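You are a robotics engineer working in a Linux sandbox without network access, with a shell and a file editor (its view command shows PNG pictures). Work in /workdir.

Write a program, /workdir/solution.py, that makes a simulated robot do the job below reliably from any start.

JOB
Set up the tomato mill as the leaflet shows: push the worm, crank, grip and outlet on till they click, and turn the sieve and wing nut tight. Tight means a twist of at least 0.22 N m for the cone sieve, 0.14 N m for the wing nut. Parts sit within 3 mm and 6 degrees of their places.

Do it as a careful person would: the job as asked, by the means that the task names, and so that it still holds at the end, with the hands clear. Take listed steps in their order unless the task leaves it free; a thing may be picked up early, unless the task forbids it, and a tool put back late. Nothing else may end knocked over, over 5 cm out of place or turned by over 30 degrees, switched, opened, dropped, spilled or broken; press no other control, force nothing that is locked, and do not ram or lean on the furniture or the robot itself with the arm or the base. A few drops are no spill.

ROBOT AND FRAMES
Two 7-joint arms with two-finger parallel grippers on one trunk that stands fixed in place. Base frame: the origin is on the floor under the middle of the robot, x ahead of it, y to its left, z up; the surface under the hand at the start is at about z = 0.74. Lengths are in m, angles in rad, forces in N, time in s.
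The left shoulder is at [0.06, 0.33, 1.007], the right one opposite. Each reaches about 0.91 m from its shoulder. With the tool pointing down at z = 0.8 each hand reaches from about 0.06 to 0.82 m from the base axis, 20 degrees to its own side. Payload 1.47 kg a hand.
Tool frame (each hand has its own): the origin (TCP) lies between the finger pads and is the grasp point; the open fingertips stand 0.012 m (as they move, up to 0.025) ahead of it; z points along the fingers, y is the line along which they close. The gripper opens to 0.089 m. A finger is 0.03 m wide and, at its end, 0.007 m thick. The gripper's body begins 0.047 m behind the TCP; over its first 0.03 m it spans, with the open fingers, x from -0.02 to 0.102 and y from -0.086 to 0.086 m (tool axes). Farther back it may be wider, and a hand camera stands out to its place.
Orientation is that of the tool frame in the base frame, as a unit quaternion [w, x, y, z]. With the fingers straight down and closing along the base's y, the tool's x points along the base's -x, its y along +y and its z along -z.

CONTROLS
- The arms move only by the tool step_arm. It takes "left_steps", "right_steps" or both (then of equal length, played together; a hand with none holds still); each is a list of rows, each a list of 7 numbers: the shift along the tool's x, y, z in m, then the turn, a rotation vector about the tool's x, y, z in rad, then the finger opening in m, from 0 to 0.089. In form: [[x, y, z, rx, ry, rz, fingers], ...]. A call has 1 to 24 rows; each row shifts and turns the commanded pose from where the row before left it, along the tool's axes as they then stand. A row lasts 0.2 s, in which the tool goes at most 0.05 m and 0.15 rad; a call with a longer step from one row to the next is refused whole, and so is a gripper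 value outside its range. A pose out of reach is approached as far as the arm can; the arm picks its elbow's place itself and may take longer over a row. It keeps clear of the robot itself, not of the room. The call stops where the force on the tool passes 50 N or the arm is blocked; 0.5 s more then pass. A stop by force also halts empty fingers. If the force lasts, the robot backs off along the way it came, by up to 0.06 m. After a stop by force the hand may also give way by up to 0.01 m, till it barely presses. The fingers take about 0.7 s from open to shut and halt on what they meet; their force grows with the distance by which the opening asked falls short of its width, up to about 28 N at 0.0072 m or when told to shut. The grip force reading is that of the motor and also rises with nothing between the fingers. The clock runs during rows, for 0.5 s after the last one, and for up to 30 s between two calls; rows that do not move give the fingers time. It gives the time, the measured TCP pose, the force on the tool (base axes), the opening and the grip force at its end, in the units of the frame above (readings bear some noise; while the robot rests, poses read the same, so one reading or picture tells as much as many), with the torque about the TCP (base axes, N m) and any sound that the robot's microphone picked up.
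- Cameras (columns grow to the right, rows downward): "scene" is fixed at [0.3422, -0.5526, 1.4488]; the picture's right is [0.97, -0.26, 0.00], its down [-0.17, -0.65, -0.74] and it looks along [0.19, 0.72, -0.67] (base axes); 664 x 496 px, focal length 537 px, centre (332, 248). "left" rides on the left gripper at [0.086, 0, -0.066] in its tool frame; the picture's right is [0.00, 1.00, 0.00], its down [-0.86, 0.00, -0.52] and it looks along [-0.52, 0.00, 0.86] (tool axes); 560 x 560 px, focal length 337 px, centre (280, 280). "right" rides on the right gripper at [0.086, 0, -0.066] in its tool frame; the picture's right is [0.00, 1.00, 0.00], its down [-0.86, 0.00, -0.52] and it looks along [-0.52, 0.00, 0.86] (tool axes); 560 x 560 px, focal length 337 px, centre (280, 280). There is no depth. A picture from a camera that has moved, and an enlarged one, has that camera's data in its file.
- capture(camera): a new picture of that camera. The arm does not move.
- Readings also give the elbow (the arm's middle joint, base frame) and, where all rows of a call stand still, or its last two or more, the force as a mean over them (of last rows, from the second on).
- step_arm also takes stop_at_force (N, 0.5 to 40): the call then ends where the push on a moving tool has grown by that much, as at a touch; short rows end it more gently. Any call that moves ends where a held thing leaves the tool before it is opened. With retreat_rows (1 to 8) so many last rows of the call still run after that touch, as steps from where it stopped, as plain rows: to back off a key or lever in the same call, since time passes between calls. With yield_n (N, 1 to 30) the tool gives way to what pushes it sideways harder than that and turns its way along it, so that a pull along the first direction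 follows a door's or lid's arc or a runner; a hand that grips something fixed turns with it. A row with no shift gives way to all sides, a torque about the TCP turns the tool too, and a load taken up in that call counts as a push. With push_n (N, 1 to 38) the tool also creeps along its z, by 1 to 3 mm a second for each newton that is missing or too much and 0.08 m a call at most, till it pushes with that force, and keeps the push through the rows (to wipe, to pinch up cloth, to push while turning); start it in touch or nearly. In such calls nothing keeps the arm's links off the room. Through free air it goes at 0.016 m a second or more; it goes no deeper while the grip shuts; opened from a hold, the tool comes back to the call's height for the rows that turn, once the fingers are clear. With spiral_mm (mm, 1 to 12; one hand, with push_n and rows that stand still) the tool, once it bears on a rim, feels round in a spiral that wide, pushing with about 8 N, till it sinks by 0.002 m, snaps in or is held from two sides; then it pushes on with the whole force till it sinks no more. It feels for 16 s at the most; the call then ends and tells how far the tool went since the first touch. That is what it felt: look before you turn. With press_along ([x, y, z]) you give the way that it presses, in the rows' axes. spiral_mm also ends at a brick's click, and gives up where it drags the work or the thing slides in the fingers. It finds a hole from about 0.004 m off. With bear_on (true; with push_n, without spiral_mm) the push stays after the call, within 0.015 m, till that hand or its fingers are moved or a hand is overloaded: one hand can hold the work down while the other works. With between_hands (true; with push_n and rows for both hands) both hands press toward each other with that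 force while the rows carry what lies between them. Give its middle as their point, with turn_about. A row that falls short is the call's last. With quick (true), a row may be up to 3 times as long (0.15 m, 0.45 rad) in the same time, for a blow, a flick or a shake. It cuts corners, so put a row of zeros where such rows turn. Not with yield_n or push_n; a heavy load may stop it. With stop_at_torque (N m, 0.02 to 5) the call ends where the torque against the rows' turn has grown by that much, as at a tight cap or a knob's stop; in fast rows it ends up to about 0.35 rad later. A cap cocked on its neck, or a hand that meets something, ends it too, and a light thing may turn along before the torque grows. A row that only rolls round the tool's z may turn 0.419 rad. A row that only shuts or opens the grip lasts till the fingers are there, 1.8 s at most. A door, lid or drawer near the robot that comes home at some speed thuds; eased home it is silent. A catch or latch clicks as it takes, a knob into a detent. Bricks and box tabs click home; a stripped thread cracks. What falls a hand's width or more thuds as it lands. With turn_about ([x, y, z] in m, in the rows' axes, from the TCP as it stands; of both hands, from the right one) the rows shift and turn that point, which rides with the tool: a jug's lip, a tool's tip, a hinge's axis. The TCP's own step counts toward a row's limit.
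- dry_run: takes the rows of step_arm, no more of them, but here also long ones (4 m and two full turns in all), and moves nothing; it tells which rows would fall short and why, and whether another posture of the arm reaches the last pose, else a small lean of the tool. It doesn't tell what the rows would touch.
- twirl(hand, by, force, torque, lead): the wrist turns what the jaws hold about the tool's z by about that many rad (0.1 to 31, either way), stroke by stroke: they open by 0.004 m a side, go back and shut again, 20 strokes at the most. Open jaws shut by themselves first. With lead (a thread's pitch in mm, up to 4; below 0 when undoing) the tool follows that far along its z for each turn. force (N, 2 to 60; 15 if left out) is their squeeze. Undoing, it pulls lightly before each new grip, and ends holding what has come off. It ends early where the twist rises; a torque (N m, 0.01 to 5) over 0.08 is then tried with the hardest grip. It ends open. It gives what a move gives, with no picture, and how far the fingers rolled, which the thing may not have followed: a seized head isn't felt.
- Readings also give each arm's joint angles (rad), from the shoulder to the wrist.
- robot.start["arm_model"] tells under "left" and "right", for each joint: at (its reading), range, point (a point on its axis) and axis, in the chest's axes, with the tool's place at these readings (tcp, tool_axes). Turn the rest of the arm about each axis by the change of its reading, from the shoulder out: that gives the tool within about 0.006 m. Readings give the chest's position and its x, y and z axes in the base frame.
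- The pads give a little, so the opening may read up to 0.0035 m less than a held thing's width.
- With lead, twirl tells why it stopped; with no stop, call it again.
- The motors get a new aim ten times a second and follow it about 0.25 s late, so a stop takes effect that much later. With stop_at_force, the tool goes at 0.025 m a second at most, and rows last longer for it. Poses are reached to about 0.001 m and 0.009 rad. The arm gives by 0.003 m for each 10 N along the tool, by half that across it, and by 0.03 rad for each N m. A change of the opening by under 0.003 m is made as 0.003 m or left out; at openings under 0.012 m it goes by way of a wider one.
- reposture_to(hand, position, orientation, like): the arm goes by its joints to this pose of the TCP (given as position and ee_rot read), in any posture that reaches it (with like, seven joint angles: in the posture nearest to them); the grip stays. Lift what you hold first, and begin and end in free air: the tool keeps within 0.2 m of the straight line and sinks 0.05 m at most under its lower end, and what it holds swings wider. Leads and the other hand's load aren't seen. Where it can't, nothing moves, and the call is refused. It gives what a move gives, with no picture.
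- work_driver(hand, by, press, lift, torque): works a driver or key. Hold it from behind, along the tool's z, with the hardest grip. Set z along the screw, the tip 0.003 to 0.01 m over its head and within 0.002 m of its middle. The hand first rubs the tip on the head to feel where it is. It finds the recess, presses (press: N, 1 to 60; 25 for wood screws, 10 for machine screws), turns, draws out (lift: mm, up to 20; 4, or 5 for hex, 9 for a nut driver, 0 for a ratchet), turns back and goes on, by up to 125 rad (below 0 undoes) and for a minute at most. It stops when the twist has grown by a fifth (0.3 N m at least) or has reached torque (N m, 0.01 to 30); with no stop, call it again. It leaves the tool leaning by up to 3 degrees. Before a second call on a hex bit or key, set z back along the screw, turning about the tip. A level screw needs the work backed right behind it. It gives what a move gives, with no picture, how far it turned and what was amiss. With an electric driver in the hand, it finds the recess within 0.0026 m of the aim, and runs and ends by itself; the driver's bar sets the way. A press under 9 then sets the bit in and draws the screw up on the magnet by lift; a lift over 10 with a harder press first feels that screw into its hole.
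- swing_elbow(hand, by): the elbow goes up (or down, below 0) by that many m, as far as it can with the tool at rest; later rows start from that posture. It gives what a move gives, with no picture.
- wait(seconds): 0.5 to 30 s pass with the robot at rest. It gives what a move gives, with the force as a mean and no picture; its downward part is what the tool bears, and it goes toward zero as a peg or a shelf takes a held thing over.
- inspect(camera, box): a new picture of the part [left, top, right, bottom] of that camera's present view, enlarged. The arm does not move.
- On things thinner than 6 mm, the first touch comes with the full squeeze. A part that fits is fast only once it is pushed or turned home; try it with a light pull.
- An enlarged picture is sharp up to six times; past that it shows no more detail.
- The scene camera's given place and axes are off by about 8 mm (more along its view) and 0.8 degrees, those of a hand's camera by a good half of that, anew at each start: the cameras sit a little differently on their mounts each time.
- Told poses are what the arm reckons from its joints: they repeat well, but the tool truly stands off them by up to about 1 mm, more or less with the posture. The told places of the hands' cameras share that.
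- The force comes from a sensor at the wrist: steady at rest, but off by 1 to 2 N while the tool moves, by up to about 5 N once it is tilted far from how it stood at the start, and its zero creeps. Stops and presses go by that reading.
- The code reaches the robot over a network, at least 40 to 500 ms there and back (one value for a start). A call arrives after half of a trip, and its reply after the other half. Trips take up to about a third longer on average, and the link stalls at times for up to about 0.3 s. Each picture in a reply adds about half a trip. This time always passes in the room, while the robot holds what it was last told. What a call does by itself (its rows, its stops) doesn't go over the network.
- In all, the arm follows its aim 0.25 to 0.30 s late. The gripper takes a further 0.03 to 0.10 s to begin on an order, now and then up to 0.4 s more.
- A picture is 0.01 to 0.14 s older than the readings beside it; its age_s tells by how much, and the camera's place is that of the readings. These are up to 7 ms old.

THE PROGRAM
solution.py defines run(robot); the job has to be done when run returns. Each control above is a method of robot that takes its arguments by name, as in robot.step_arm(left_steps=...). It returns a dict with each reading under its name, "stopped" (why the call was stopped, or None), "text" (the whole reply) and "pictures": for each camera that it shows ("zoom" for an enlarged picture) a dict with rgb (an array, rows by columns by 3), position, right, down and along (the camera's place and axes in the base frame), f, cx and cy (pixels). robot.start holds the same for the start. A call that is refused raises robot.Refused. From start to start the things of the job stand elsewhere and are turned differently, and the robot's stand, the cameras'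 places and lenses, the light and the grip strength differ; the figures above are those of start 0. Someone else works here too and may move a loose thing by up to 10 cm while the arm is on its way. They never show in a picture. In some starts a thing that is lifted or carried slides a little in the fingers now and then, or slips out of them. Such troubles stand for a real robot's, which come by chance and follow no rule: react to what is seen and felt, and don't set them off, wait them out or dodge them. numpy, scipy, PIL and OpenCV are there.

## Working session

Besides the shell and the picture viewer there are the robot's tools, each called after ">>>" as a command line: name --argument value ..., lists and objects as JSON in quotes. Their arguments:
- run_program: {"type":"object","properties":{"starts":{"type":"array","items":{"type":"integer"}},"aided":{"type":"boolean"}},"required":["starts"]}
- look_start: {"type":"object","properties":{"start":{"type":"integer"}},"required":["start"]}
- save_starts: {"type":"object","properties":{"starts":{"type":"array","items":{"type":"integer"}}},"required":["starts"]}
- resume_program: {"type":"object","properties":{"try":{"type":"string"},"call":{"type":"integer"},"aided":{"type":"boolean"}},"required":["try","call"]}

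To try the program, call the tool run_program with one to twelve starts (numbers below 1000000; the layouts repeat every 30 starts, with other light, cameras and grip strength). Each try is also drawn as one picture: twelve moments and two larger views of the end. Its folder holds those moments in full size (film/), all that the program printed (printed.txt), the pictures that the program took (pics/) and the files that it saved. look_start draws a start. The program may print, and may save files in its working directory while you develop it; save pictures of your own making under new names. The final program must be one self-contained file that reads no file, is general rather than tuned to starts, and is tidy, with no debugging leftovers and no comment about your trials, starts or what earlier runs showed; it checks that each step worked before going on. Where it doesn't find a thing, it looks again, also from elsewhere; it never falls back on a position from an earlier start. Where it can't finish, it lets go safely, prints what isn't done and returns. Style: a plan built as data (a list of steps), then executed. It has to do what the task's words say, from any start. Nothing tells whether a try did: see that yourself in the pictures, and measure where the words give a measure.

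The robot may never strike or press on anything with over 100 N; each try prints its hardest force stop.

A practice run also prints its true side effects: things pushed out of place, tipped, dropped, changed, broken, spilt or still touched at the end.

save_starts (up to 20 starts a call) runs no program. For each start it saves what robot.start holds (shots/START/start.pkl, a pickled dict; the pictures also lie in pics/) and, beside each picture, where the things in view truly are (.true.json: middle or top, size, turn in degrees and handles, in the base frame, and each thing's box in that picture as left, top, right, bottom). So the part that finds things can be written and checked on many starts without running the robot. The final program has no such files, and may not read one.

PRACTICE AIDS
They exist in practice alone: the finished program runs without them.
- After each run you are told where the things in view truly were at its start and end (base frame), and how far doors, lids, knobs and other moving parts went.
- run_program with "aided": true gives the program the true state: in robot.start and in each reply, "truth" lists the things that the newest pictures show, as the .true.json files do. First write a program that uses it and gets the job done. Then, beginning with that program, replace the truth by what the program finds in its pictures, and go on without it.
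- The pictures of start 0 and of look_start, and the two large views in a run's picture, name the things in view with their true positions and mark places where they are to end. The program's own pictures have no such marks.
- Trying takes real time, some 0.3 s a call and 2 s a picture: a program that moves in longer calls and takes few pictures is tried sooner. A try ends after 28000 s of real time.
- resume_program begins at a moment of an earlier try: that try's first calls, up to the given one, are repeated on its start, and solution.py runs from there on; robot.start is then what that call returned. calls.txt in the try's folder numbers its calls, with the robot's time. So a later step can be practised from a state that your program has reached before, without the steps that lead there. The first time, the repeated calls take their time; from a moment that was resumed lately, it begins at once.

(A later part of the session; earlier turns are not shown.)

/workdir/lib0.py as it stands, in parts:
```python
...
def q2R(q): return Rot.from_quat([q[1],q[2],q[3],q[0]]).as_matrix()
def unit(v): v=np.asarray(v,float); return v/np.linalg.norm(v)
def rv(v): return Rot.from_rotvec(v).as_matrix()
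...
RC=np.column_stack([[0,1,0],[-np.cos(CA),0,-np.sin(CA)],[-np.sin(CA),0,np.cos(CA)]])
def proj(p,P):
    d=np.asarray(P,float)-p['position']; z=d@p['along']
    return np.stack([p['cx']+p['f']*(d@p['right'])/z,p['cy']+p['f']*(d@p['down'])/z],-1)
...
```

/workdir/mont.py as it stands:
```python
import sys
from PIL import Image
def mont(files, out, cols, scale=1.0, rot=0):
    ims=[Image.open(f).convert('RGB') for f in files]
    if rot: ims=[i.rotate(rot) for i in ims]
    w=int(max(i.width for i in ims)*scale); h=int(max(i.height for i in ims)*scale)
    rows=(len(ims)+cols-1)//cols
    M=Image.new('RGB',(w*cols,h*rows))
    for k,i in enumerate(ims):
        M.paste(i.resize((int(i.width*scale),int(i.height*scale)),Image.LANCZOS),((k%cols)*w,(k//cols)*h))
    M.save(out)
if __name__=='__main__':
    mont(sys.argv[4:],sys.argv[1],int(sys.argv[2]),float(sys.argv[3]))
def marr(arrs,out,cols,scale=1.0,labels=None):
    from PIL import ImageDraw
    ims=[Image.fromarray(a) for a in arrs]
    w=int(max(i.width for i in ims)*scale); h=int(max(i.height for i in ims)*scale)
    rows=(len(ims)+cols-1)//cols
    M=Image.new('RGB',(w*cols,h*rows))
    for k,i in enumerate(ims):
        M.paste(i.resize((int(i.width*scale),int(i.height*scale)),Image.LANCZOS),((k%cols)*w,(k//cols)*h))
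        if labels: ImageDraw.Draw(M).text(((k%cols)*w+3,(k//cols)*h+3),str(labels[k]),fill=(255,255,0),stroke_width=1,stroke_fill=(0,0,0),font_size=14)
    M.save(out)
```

View /workdir/v/m1.png

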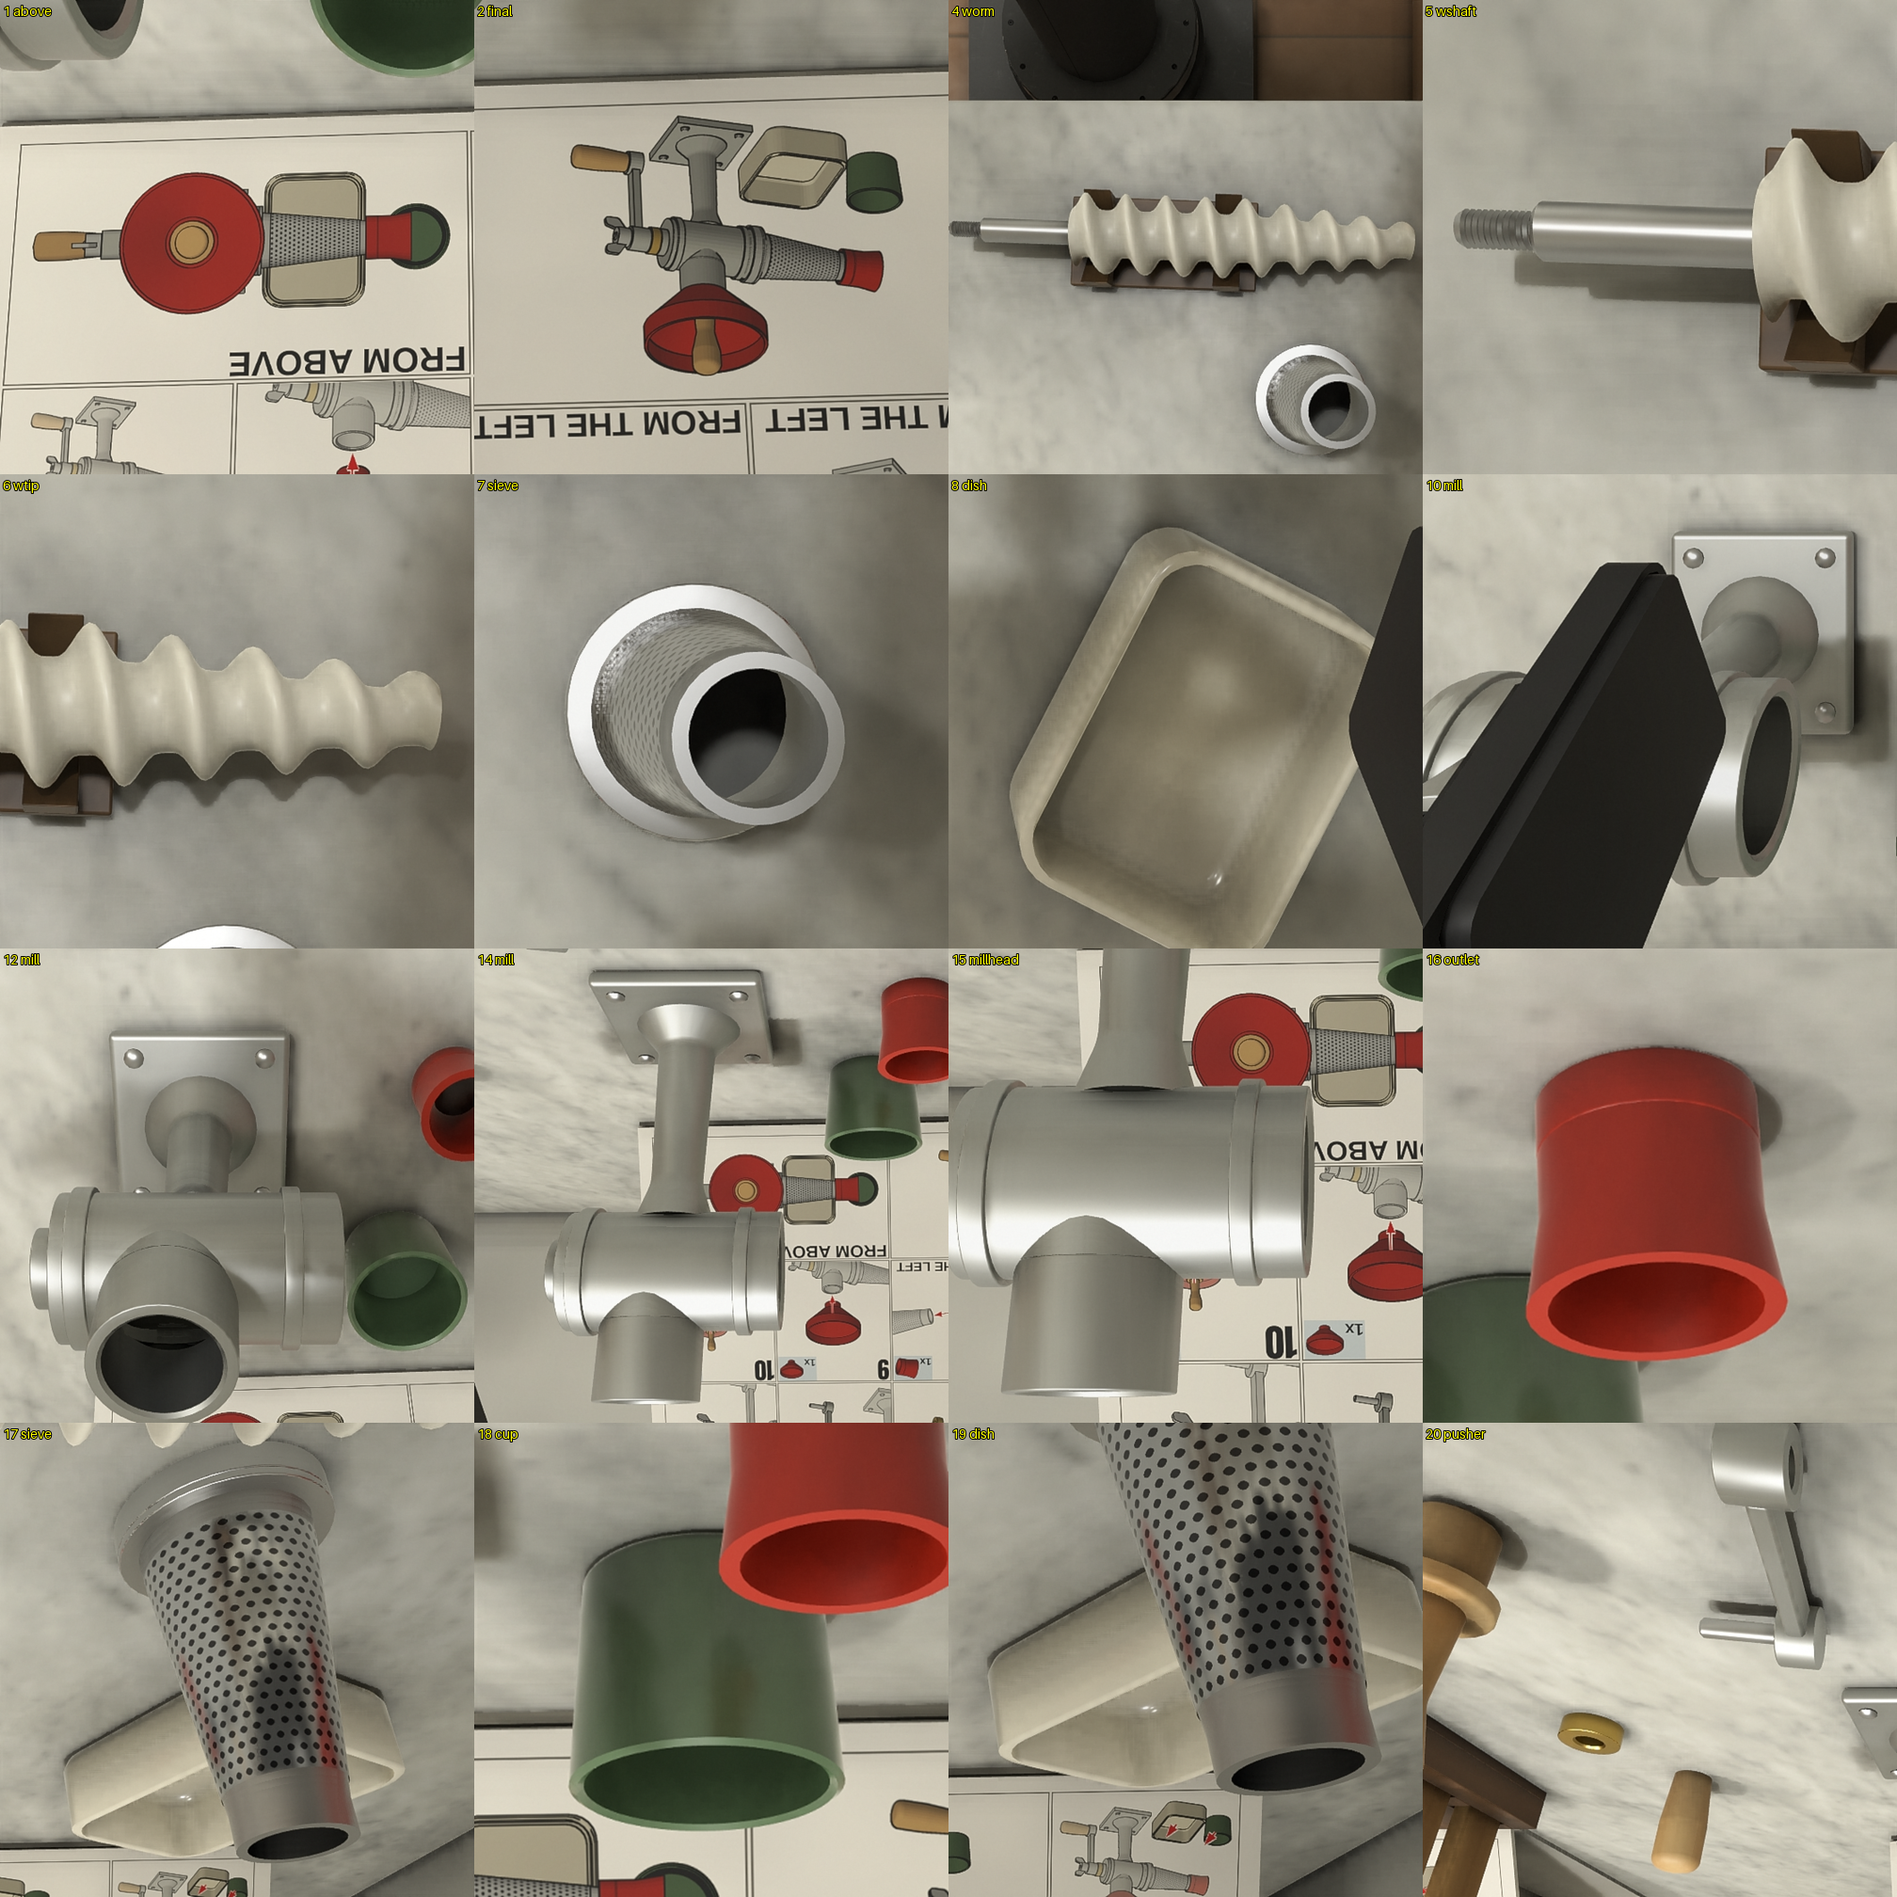

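View /workdir/v/m2.png

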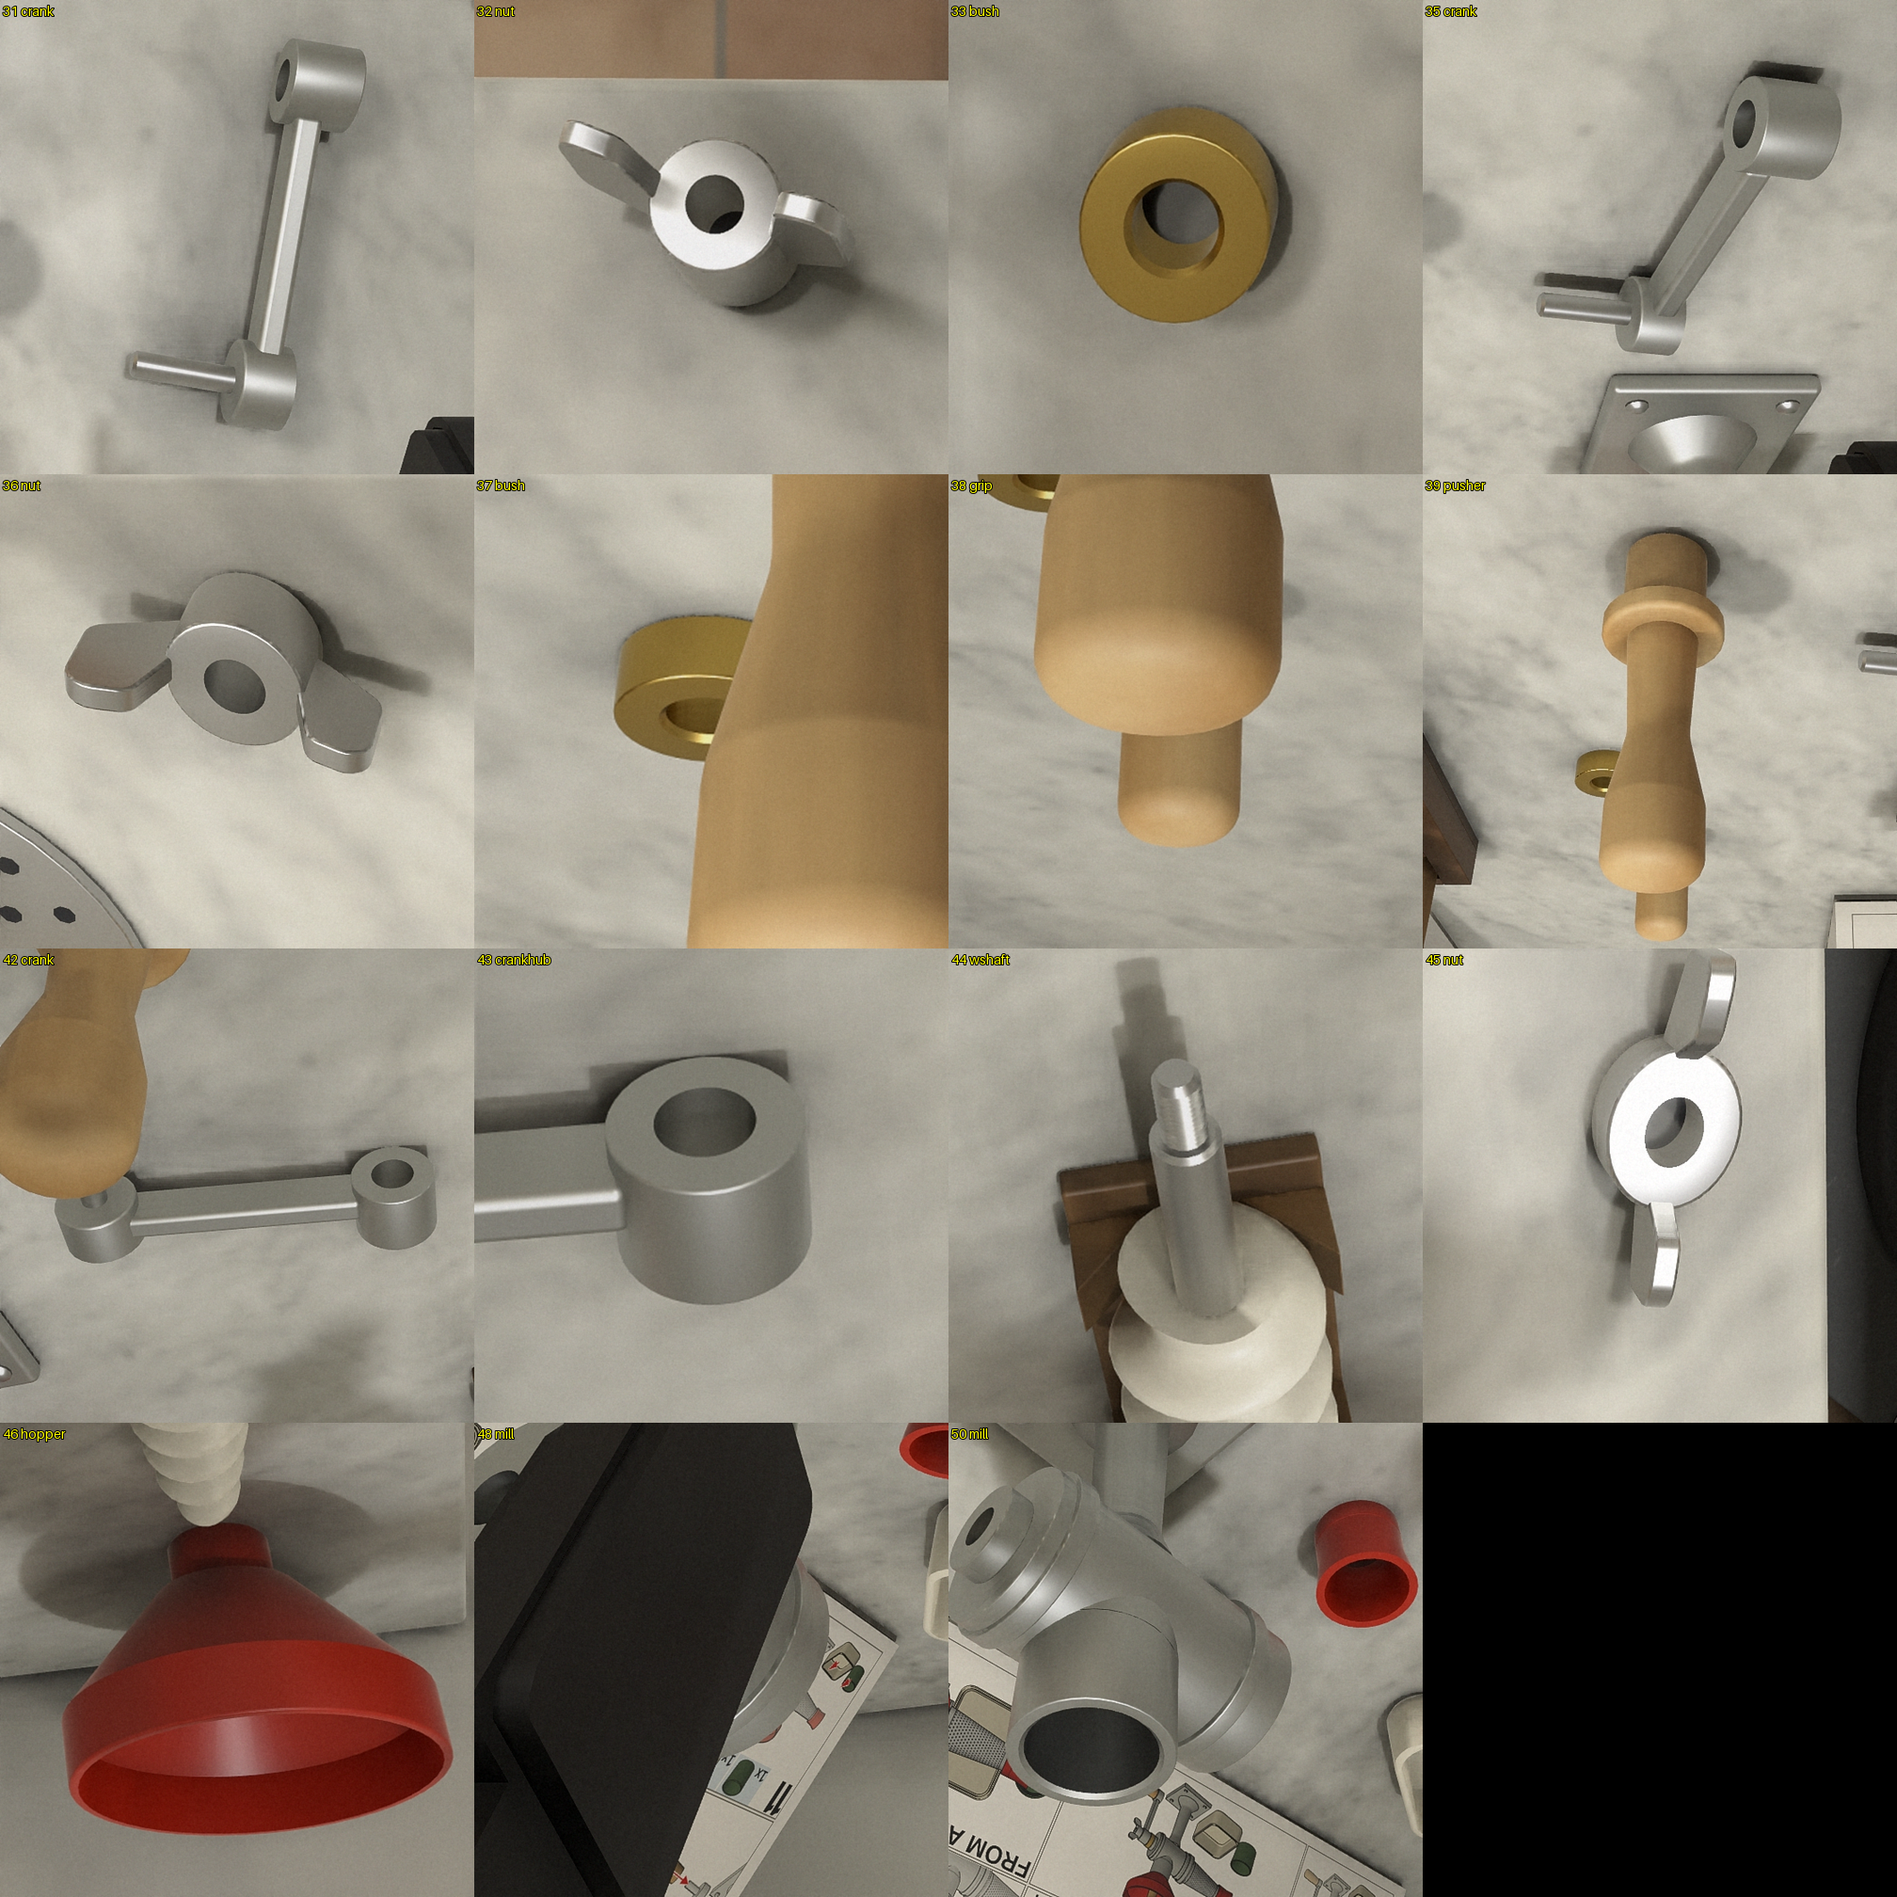

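```bash
cd /workdir; cat > kin.py <<'EOF'
import numpy as np,pickle
from lib0 import *
def chain(m,q):
    R=np.eye(3); t=np.zeros(3); out=[]
    for i in range(7):
        a=unit(m['axis'][i]); p=np.array(m['point'][i]); Ri=rv(a*(q[i]-m['at'][i]))
        t=t+R@(p-Ri@p); R=R@Ri
        out.append((R@p+t+[0,0,1.007],R@a))
    return out,R@np.array(m['tcp'])+t+[0,0,1.007],R@np.array(m['tool_axes']).T
EOF
python3 - <<'EOF'
from kin import *
np.set_printoptions(precision=4,suppress=True,linewidth=200)
st=pickle.load(open('shots/0/start.pkl','rb'))
for h in('left','right'):
    o,p,R=chain(st['arm_model'][h],np.zeros(7))
    for a in o: print(h,*a)
    print(p,R)
m=st['arm_model']['left']
for q in ([0.513, -0.553, 0.14, 2.74, -0.436, 0.576, -2.175],[1.243, -0.276, -0.754, 2.204, -0.276, 0.831, -3.075],[1.307, -0.248, -0.796, 2.176, -0.281, 0.838, -3.068],m['at']):
    o,p,R=chain(m,q); print('j3',o[2][0],'elbow',*o[3],'wrist',o[4][0],'tcp',p)
S=pickle.load(open('runs/004_start0/survey.pkl','rb'))
for h,n,pic,r in S:
    if n=='full':
        o,p,R=chain(st['arm_model'][h],r[h+'_joint angles'])
        R1=q2R(r[h+'_ee_rot']);p1=np.array(r[h+'_position'])
        C=np.column_stack([pic['right'],pic['down'],pic['along']])
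        print(h,(p-p1)*1000,Rot.from_matrix(R@R1.T).as_rotvec(),R1.T@(pic['position']-p1),Rot.from_matrix(RC.T@R1.T@C).as_rotvec(),pic['f'])
for s in range(10):
    st=pickle.load(open(f'shots/{s}/start.pkl','rb'))
    for h in('left','right'):
        pic=st['pictures'][h];R1=q2R(st[h+'_ee_rot']);p1=np.array(st[h+'_position']);C=np.column_stack([pic['right'],pic['down'],pic['along']])
        print(s,h,R1.T@(pic['position']-p1),Rot.from_matrix(RC.T@R1.T@C).as_rotvec(),pic['f'],st[h+'_joint angles'],st[h+'_elbow'])
EOF
python3 mont.py v/m1.png 3 1.0 runs/004_start0/film/0{4,5,8}*.png runs/004_start0/film/1*.png shots/9/pics/000_scene.png
```

```text
left [0.06  0.33  1.007] [ 0.  0. -1.]
left [0.06  0.33  1.007] [ 0.0001  1.     -0.    ]
left [0.06 0.33 1.3 ] [ 0.  0. -1.]
left [0.1125 0.33   1.3   ] [ 0.  1. -0.]
left [0.035  0.33   1.6425] [-0. -0. -1.]
left [0.035  0.33   1.6425] [-0.  1. -0.]
left [-0.041   0.33    1.7396] [-0. -0. -1.]
[-0.0409  0.33    1.8894] [[-1.  0.  0.]
 [-0. -1.  0.]
 [ 0.  0.  1.]]
right [ 0.06  -0.33   1.007] [0. 0. 1.]
right [ 0.06  -0.33   1.007] [0. 1. 0.]
right [ 0.06 -0.33  1.3 ] [ 0.     -0.0001  1.    ]
right [ 0.1125 -0.3301  1.3   ] [-0.0001  1.      0.0001]
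right [ 0.0351 -0.3301  1.6425] [ 0.0001 -0.0002  1.    ]
right [ 0.0351 -0.3301  1.6425] [-0.0001  1.      0.0002]
right [-0.041  -0.3301  1.7396] [-0.     -0.0002  1.    ]
[-0.041  -0.3301  1.8894] [[-1.      0.0001 -0.    ]
 [-0.0001 -1.     -0.0002]
 [-0.     -0.0002  1.    ]]
j3 [-0.0741  0.4056  1.2563] elbow [-0.0392  0.3774  1.2836] [0.5895 0.8045 0.0733] wrist [0.2279 0.1942 1.1478] tcp [0.3869 0.1324 0.954 ]
j3 [0.0343 0.4056 1.2889] elbow [0.0802 0.3823 1.2994] [ 0.4781  0.8583 -0.1866] wrist [0.3739 0.2033 1.2284] tcp [0.503  0.1273 1.018 ]
j3 [0.0413 0.3995 1.291 ] elbow [0.0867 0.3748 1.3001] [ 0.4948  0.8511 -0.1754] wrist [0.3775 0.1912 1.2289] tcp [0.5056 0.1164 1.0174]
j3 [-0.0234  0.403   1.2782] elbow [0.0177 0.3769 1.2979] [ 0.5525  0.8318 -0.0539] wrist [0.2929 0.2027 1.4292] tcp [0.357  0.161  1.1825]
left [ 0.1726 -0.5892  0.288 ] [-0.0019 -0.0027 -0.0007] [ 0.0864  0.0002 -0.0667] [-0.0015 -0.0005  0.001 ] 337.2
left [-0.0497  0.3928  0.3537] [-0.0004 -0.0011 -0.0001] [ 0.0872  0.0003 -0.0673] [-0.0012 -0.0001  0.001 ] 337.2
left [-0.0225  0.3913  0.5055] [ 0.0018 -0.0001  0.0016] [ 0.087  -0.0003 -0.067 ] [0.0002 0.0021 0.0002] 337.2
left [-0.1133  0.0763  0.0442] [-0.0006  0.0009  0.0014] [ 0.0872 -0.0019 -0.0675] [-0.0036 -0.0032  0.0042] 337.2
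left [ 0.193   0.2632 -0.3416] [0.0006 0.0014 0.0026] [ 0.0859 -0.0004 -0.067 ] [0.0006 0.0007 0.0016] 337.2
left [-0.3682 -0.0756 -0.5171] [ 0.0018  0.0003 -0.0017] [ 0.0864 -0.0001 -0.0666] [-0.0009 -0.0003  0.0024] 337.2
left [ 0.0069 -0.0583 -0.0494] [-0.0003  0.0002 -0.0018] [ 0.086   0.0002 -0.0665] [ 0.0002 -0.0002  0.0014] 337.2
left [-0.0992 -0.2305  0.4252] [-0.0011 -0.0003 -0.0014] [ 0.0858  0.     -0.0669] [-0.0002 -0.0004  0.0011] 337.2
left [ 0.1282  0.2043 -0.4247] [-0.      0.0028 -0.0017] [ 0.086   0.0002 -0.0672] [ 0.0028 -0.0018  0.0018] 337.2
left [0.3145 0.0632 0.3432] [ 0.0004  0.0007 -0.0002] [ 0.0862  0.0002 -0.067 ] [ 0.002  -0.001   0.0024] 337.2
left [0.3601 0.4733 0.7115] [-0.0003  0.0002  0.0019] [ 0.0862  0.0003 -0.0672] [0.0033 0.0014 0.0019] 337.2
right [0.0488 0.3818 0.6738] [ 0.0001 -0.0009  0.0003] [ 0.0863 -0.0007 -0.0664] [-0.0007  0.0014  0.0016] 337.2
right [ 0.1026  0.1713 -0.3287] [ 0.0005  0.0003 -0.0011] [ 0.0865 -0.0012 -0.0667] [ 0.0019 -0.0004  0.0024] 337.2
right [-0.097  -0.1343 -0.4828] [-0.0009  0.0005 -0.0003] [ 0.0869 -0.0003 -0.0662] [-0.0016 -0.0012  0.0019] 337.2
right [ 0.3369  0.0259 -0.0265] [ 0.0004  0.0008 -0.0025] [ 0.0868 -0.0005 -0.067 ] [ 0.0015 -0.0032  0.0002] 337.2
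right [-0.1966  0.3887  0.1527] [-0.0016 -0.0024  0.0008] [ 0.0871 -0.0001 -0.0664] [-0.0015 -0.0015  0.0006] 337.2
right [-0.0908  0.5357 -0.0737] [-0.0002  0.0014  0.001 ] [ 0.088   0.0005 -0.0662] [-0.0009 -0.0006 -0.0029] 337.2
0 left [ 0.0863 -0.0002 -0.0671] [0.0006 0.0001 0.0009] 337.2 [0.719, -0.387, -0.143, 1.794, -0.054, 1.73, -2.564] [0.018, 0.377, 1.2982]
0 right [ 0.0866 -0.001  -0.0661] [0.0001 0.0004 0.0011] 337.2 [1.229, -0.428, -0.485, 1.759, -0.199, 1.763, -2.398] [0.057, -0.4129, 1.2929]
1 left [ 0.0864 -0.0003 -0.0676] [ 0.0008  0.0009 -0.0017] 337.2 [-1.025, -0.396, 0.384, 2.007, 0.147, 1.504, 2.464] [0.0409, 0.2611, 1.2961]
1 right [ 0.0877 -0.0008 -0.0663] [ 0.0005  0.0011 -0.0015] 337.2 [0.737, 0.044, 0.084, 1.52, -0.005, 1.576, -2.323] [0.105, -0.2831, 1.2968]
2 left [ 0.0866 -0.     -0.067 ] [-0.0006 -0.0017  0.0009] 337.2 [0.983, -0.698, -0.513, 2.025, -0.326, 1.74, -2.621] [-0.0041, 0.4721, 1.2608]
2 right [ 0.086   0.0008 -0.066 ] [-0.0005 -0.0003 -0.0002] 337.2 [0.665, 0.003, 0.093, 1.414, 0.0, 1.724, -2.384] [0.0989, -0.2929, 1.3]
3 left [ 0.0865 -0.0001 -0.0672] [-0.0007  0.0006 -0.0012] 337.2 [0.719, -0.693, -0.215, 1.983, -0.14, 1.836, -2.625] [-0.0441, 0.4349, 1.265]
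3 right [ 0.0857 -0.0007 -0.066 ] [-0.0021  0.0007 -0.0012] 337.2 [0.485, 0.077, 0.15, 1.525, -0.01, 1.541, -2.505] [0.1219, -0.288, 1.2951]
4 left [ 0.0864 -0.     -0.0672] [ 0.0012  0.0011 -0.0007] 337.2 [0.339, -0.447, -0.07, 2.054, -0.03, 1.534, -2.862] [-0.014, 0.36, 1.294]
4 right [ 0.0867  0.0013 -0.0663] [ 0.0003 -0.0002 -0.0001] 337.2 [0.613, -0.148, 0.065, 1.649, 0.009, 1.639, -2.466] [0.0649, -0.322, 1.3051]
5 left [ 0.0868  0.0001 -0.0668] [-0.0005 -0.0018  0.0003] 337.2 [0.667, -0.393, -0.11, 1.801, -0.042, 1.731, -2.581] [0.013, 0.374, 1.298]
5 right [ 0.0873 -0.0002 -0.0661] [-0.0002 -0.0002 -0.0007] 337.2 [0.792, -0.227, -0.134, 1.698, -0.031, 1.669, -2.482] [0.0541, -0.3462, 1.304]
6 left [ 0.0862 -0.0001 -0.0669] [ 0.0018 -0.0012 -0.0011] 337.2 [-1.499, -0.417, 0.888, 1.754, 0.321, 1.655, 2.515] [0.0939, 0.2392, 1.2882]
6 right [ 0.0861 -0.0006 -0.066 ] [ 0.0013 -0.0017 -0.0008] 337.2 [0.408, 0.063, 0.223, 1.571, -0.014, 1.511, -2.512] [0.1189, -0.292, 1.2961]
7 left [ 0.0866  0.0003 -0.067 ] [-0.0017 -0.0016  0.0002] 337.2 [0.525, -0.457, -0.021, 1.974, -0.009, 1.623, -2.634] [-0.0111, 0.3721, 1.293]
7 right [ 0.0872  0.0004 -0.0659] [-0.0019 -0.0012 -0.0015] 337.2 [1.005, -0.394, -0.339, 1.876, -0.127, 1.641, -2.459] [0.0389, -0.3959, 1.2959]
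8 left [ 0.0866 -0.0002 -0.0673] [-0.0005  0.0001  0.0014] 337.2 [1.166, -0.806, -0.625, 2.143, -0.438, 1.688, -2.492] [0.016, 0.5091, 1.2399]
8 right [ 0.0852  0.0002 -0.066 ] [-0.0007 -0.     -0.0005] 337.2 [0.791, -0.236, 0.054, 1.733, 0.012, 1.646, -2.299] [0.0461, -0.3409, 1.3041]
9 left [ 0.0865  0.     -0.067 ] [-0.0009  0.0008 -0.0013] 337.2 [0.309, -0.552, 0.07, 1.991, 0.035, 1.703, -2.768] [-0.045, 0.36, 1.2841]
9 right [ 0.0866  0.0008 -0.0659] [-0.0015  0.0005 -0.0005] 337.2 [0.962, -0.346, -0.295, 2.032, -0.099, 1.442, -2.447] [0.0429, -0.382, 1.3001]
```

View /workdir/v/m1.png

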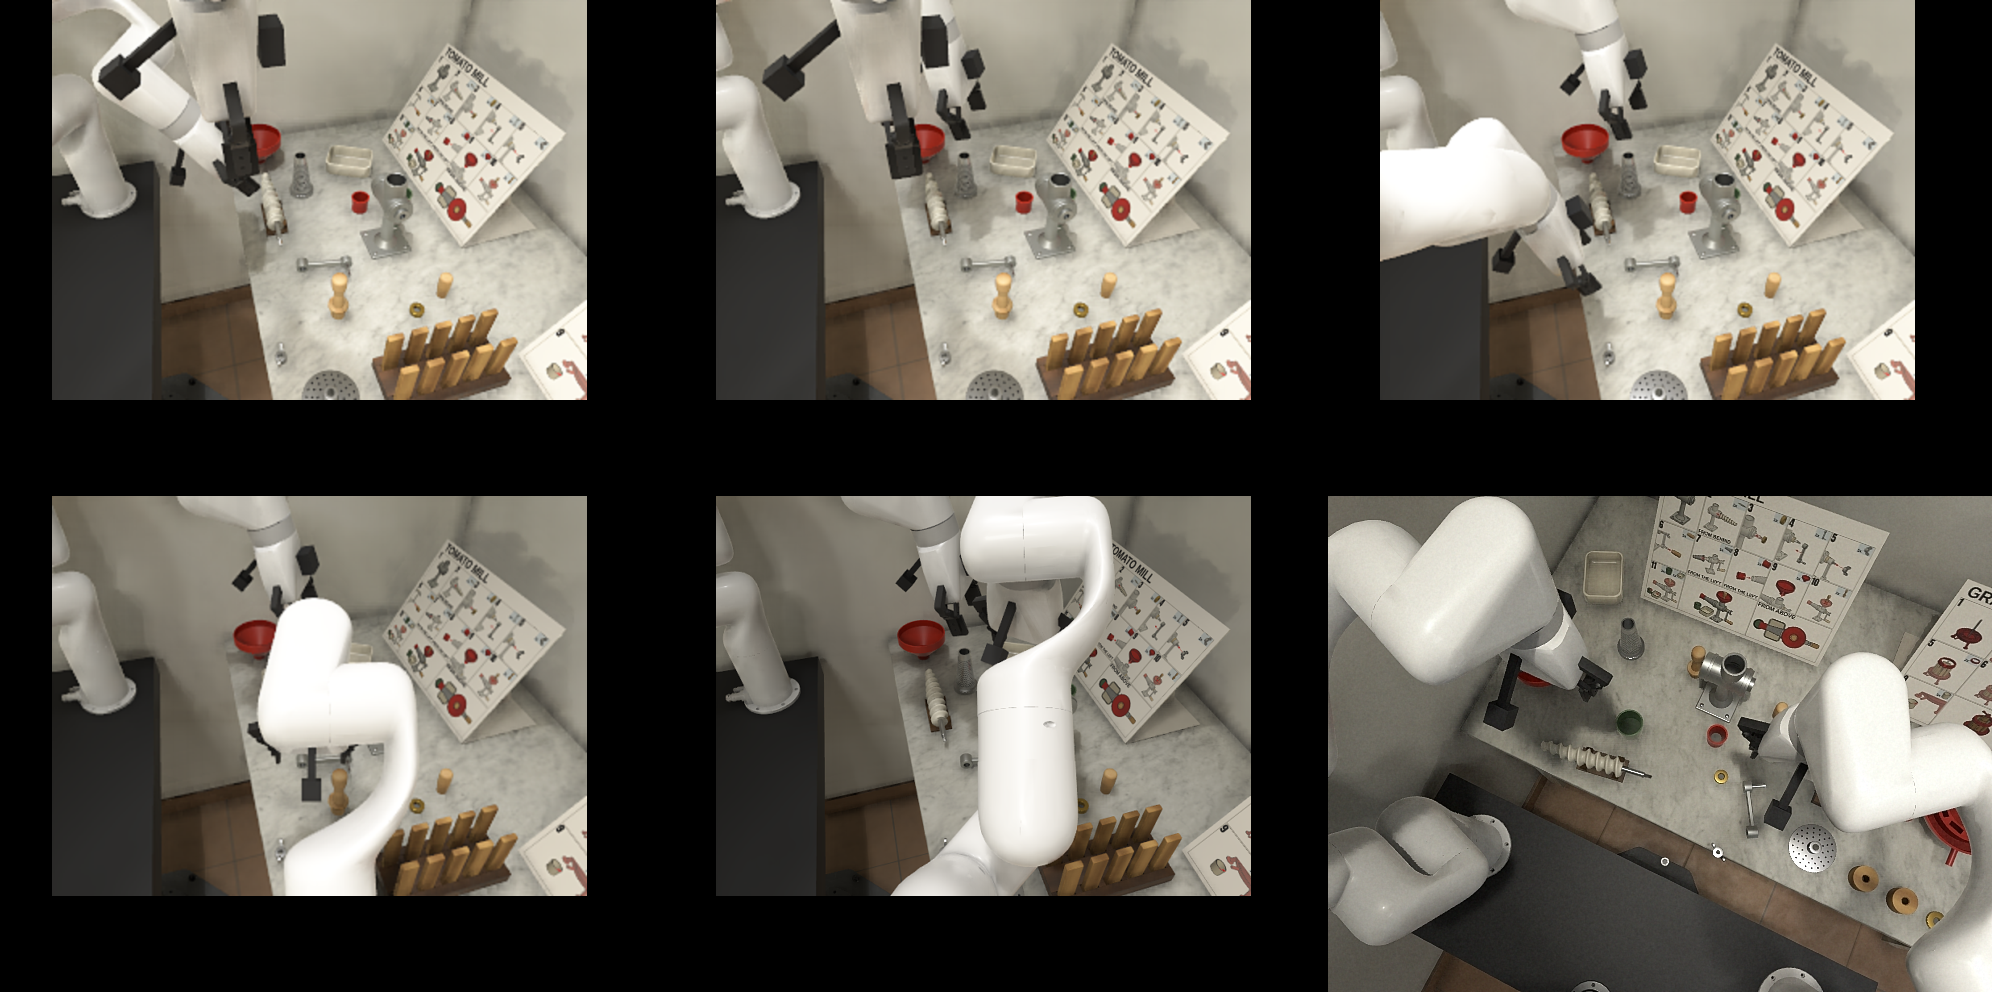

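```bash
cd /workdir; cat > ortho.py <<'EOF'
from kin import *
import cv2
from mont import *
def ortho(pic,z=0.74,x0=0.15,x1=1.05,y0=-0.45,y1=0.85,res=0.002):
    xs=np.arange(x1,x0,-res); ys=np.arange(y1,y0,-res)
    P=np.stack(np.broadcast_arrays(xs[:,None],ys[None,:],z),-1)
    uv=proj(pic,P).astype(np.float32)
    im=cv2.remap(pic['rgb'],uv[...,0]-0.5,uv[...,1]-0.5,cv2.INTER_LINEAR)
    for x in np.arange(0.2,1.05,0.1):
        for y in np.arange(-0.4,0.85,0.1):
            cv2.circle(im,(int(round((y1-y)/res)),int(round((x1-x)/res))),3 if abs(x-0.5)<.01 and (abs(y)<.01 or abs(y-.5)<.01) else 1,(0,255,255),-1)
    return im
if __name__=='__main__':
    A=[ortho(pickle.load(open(f'shots/{s}/start.pkl','rb'))['pictures']['left']) for s in range(10) if s!=7]
    marr(A,'v/m1.png',3,1.0,[0,1,2,3,4,5,6,8,9])
EOF
python3 ortho.py
```

```text
(no output)
```

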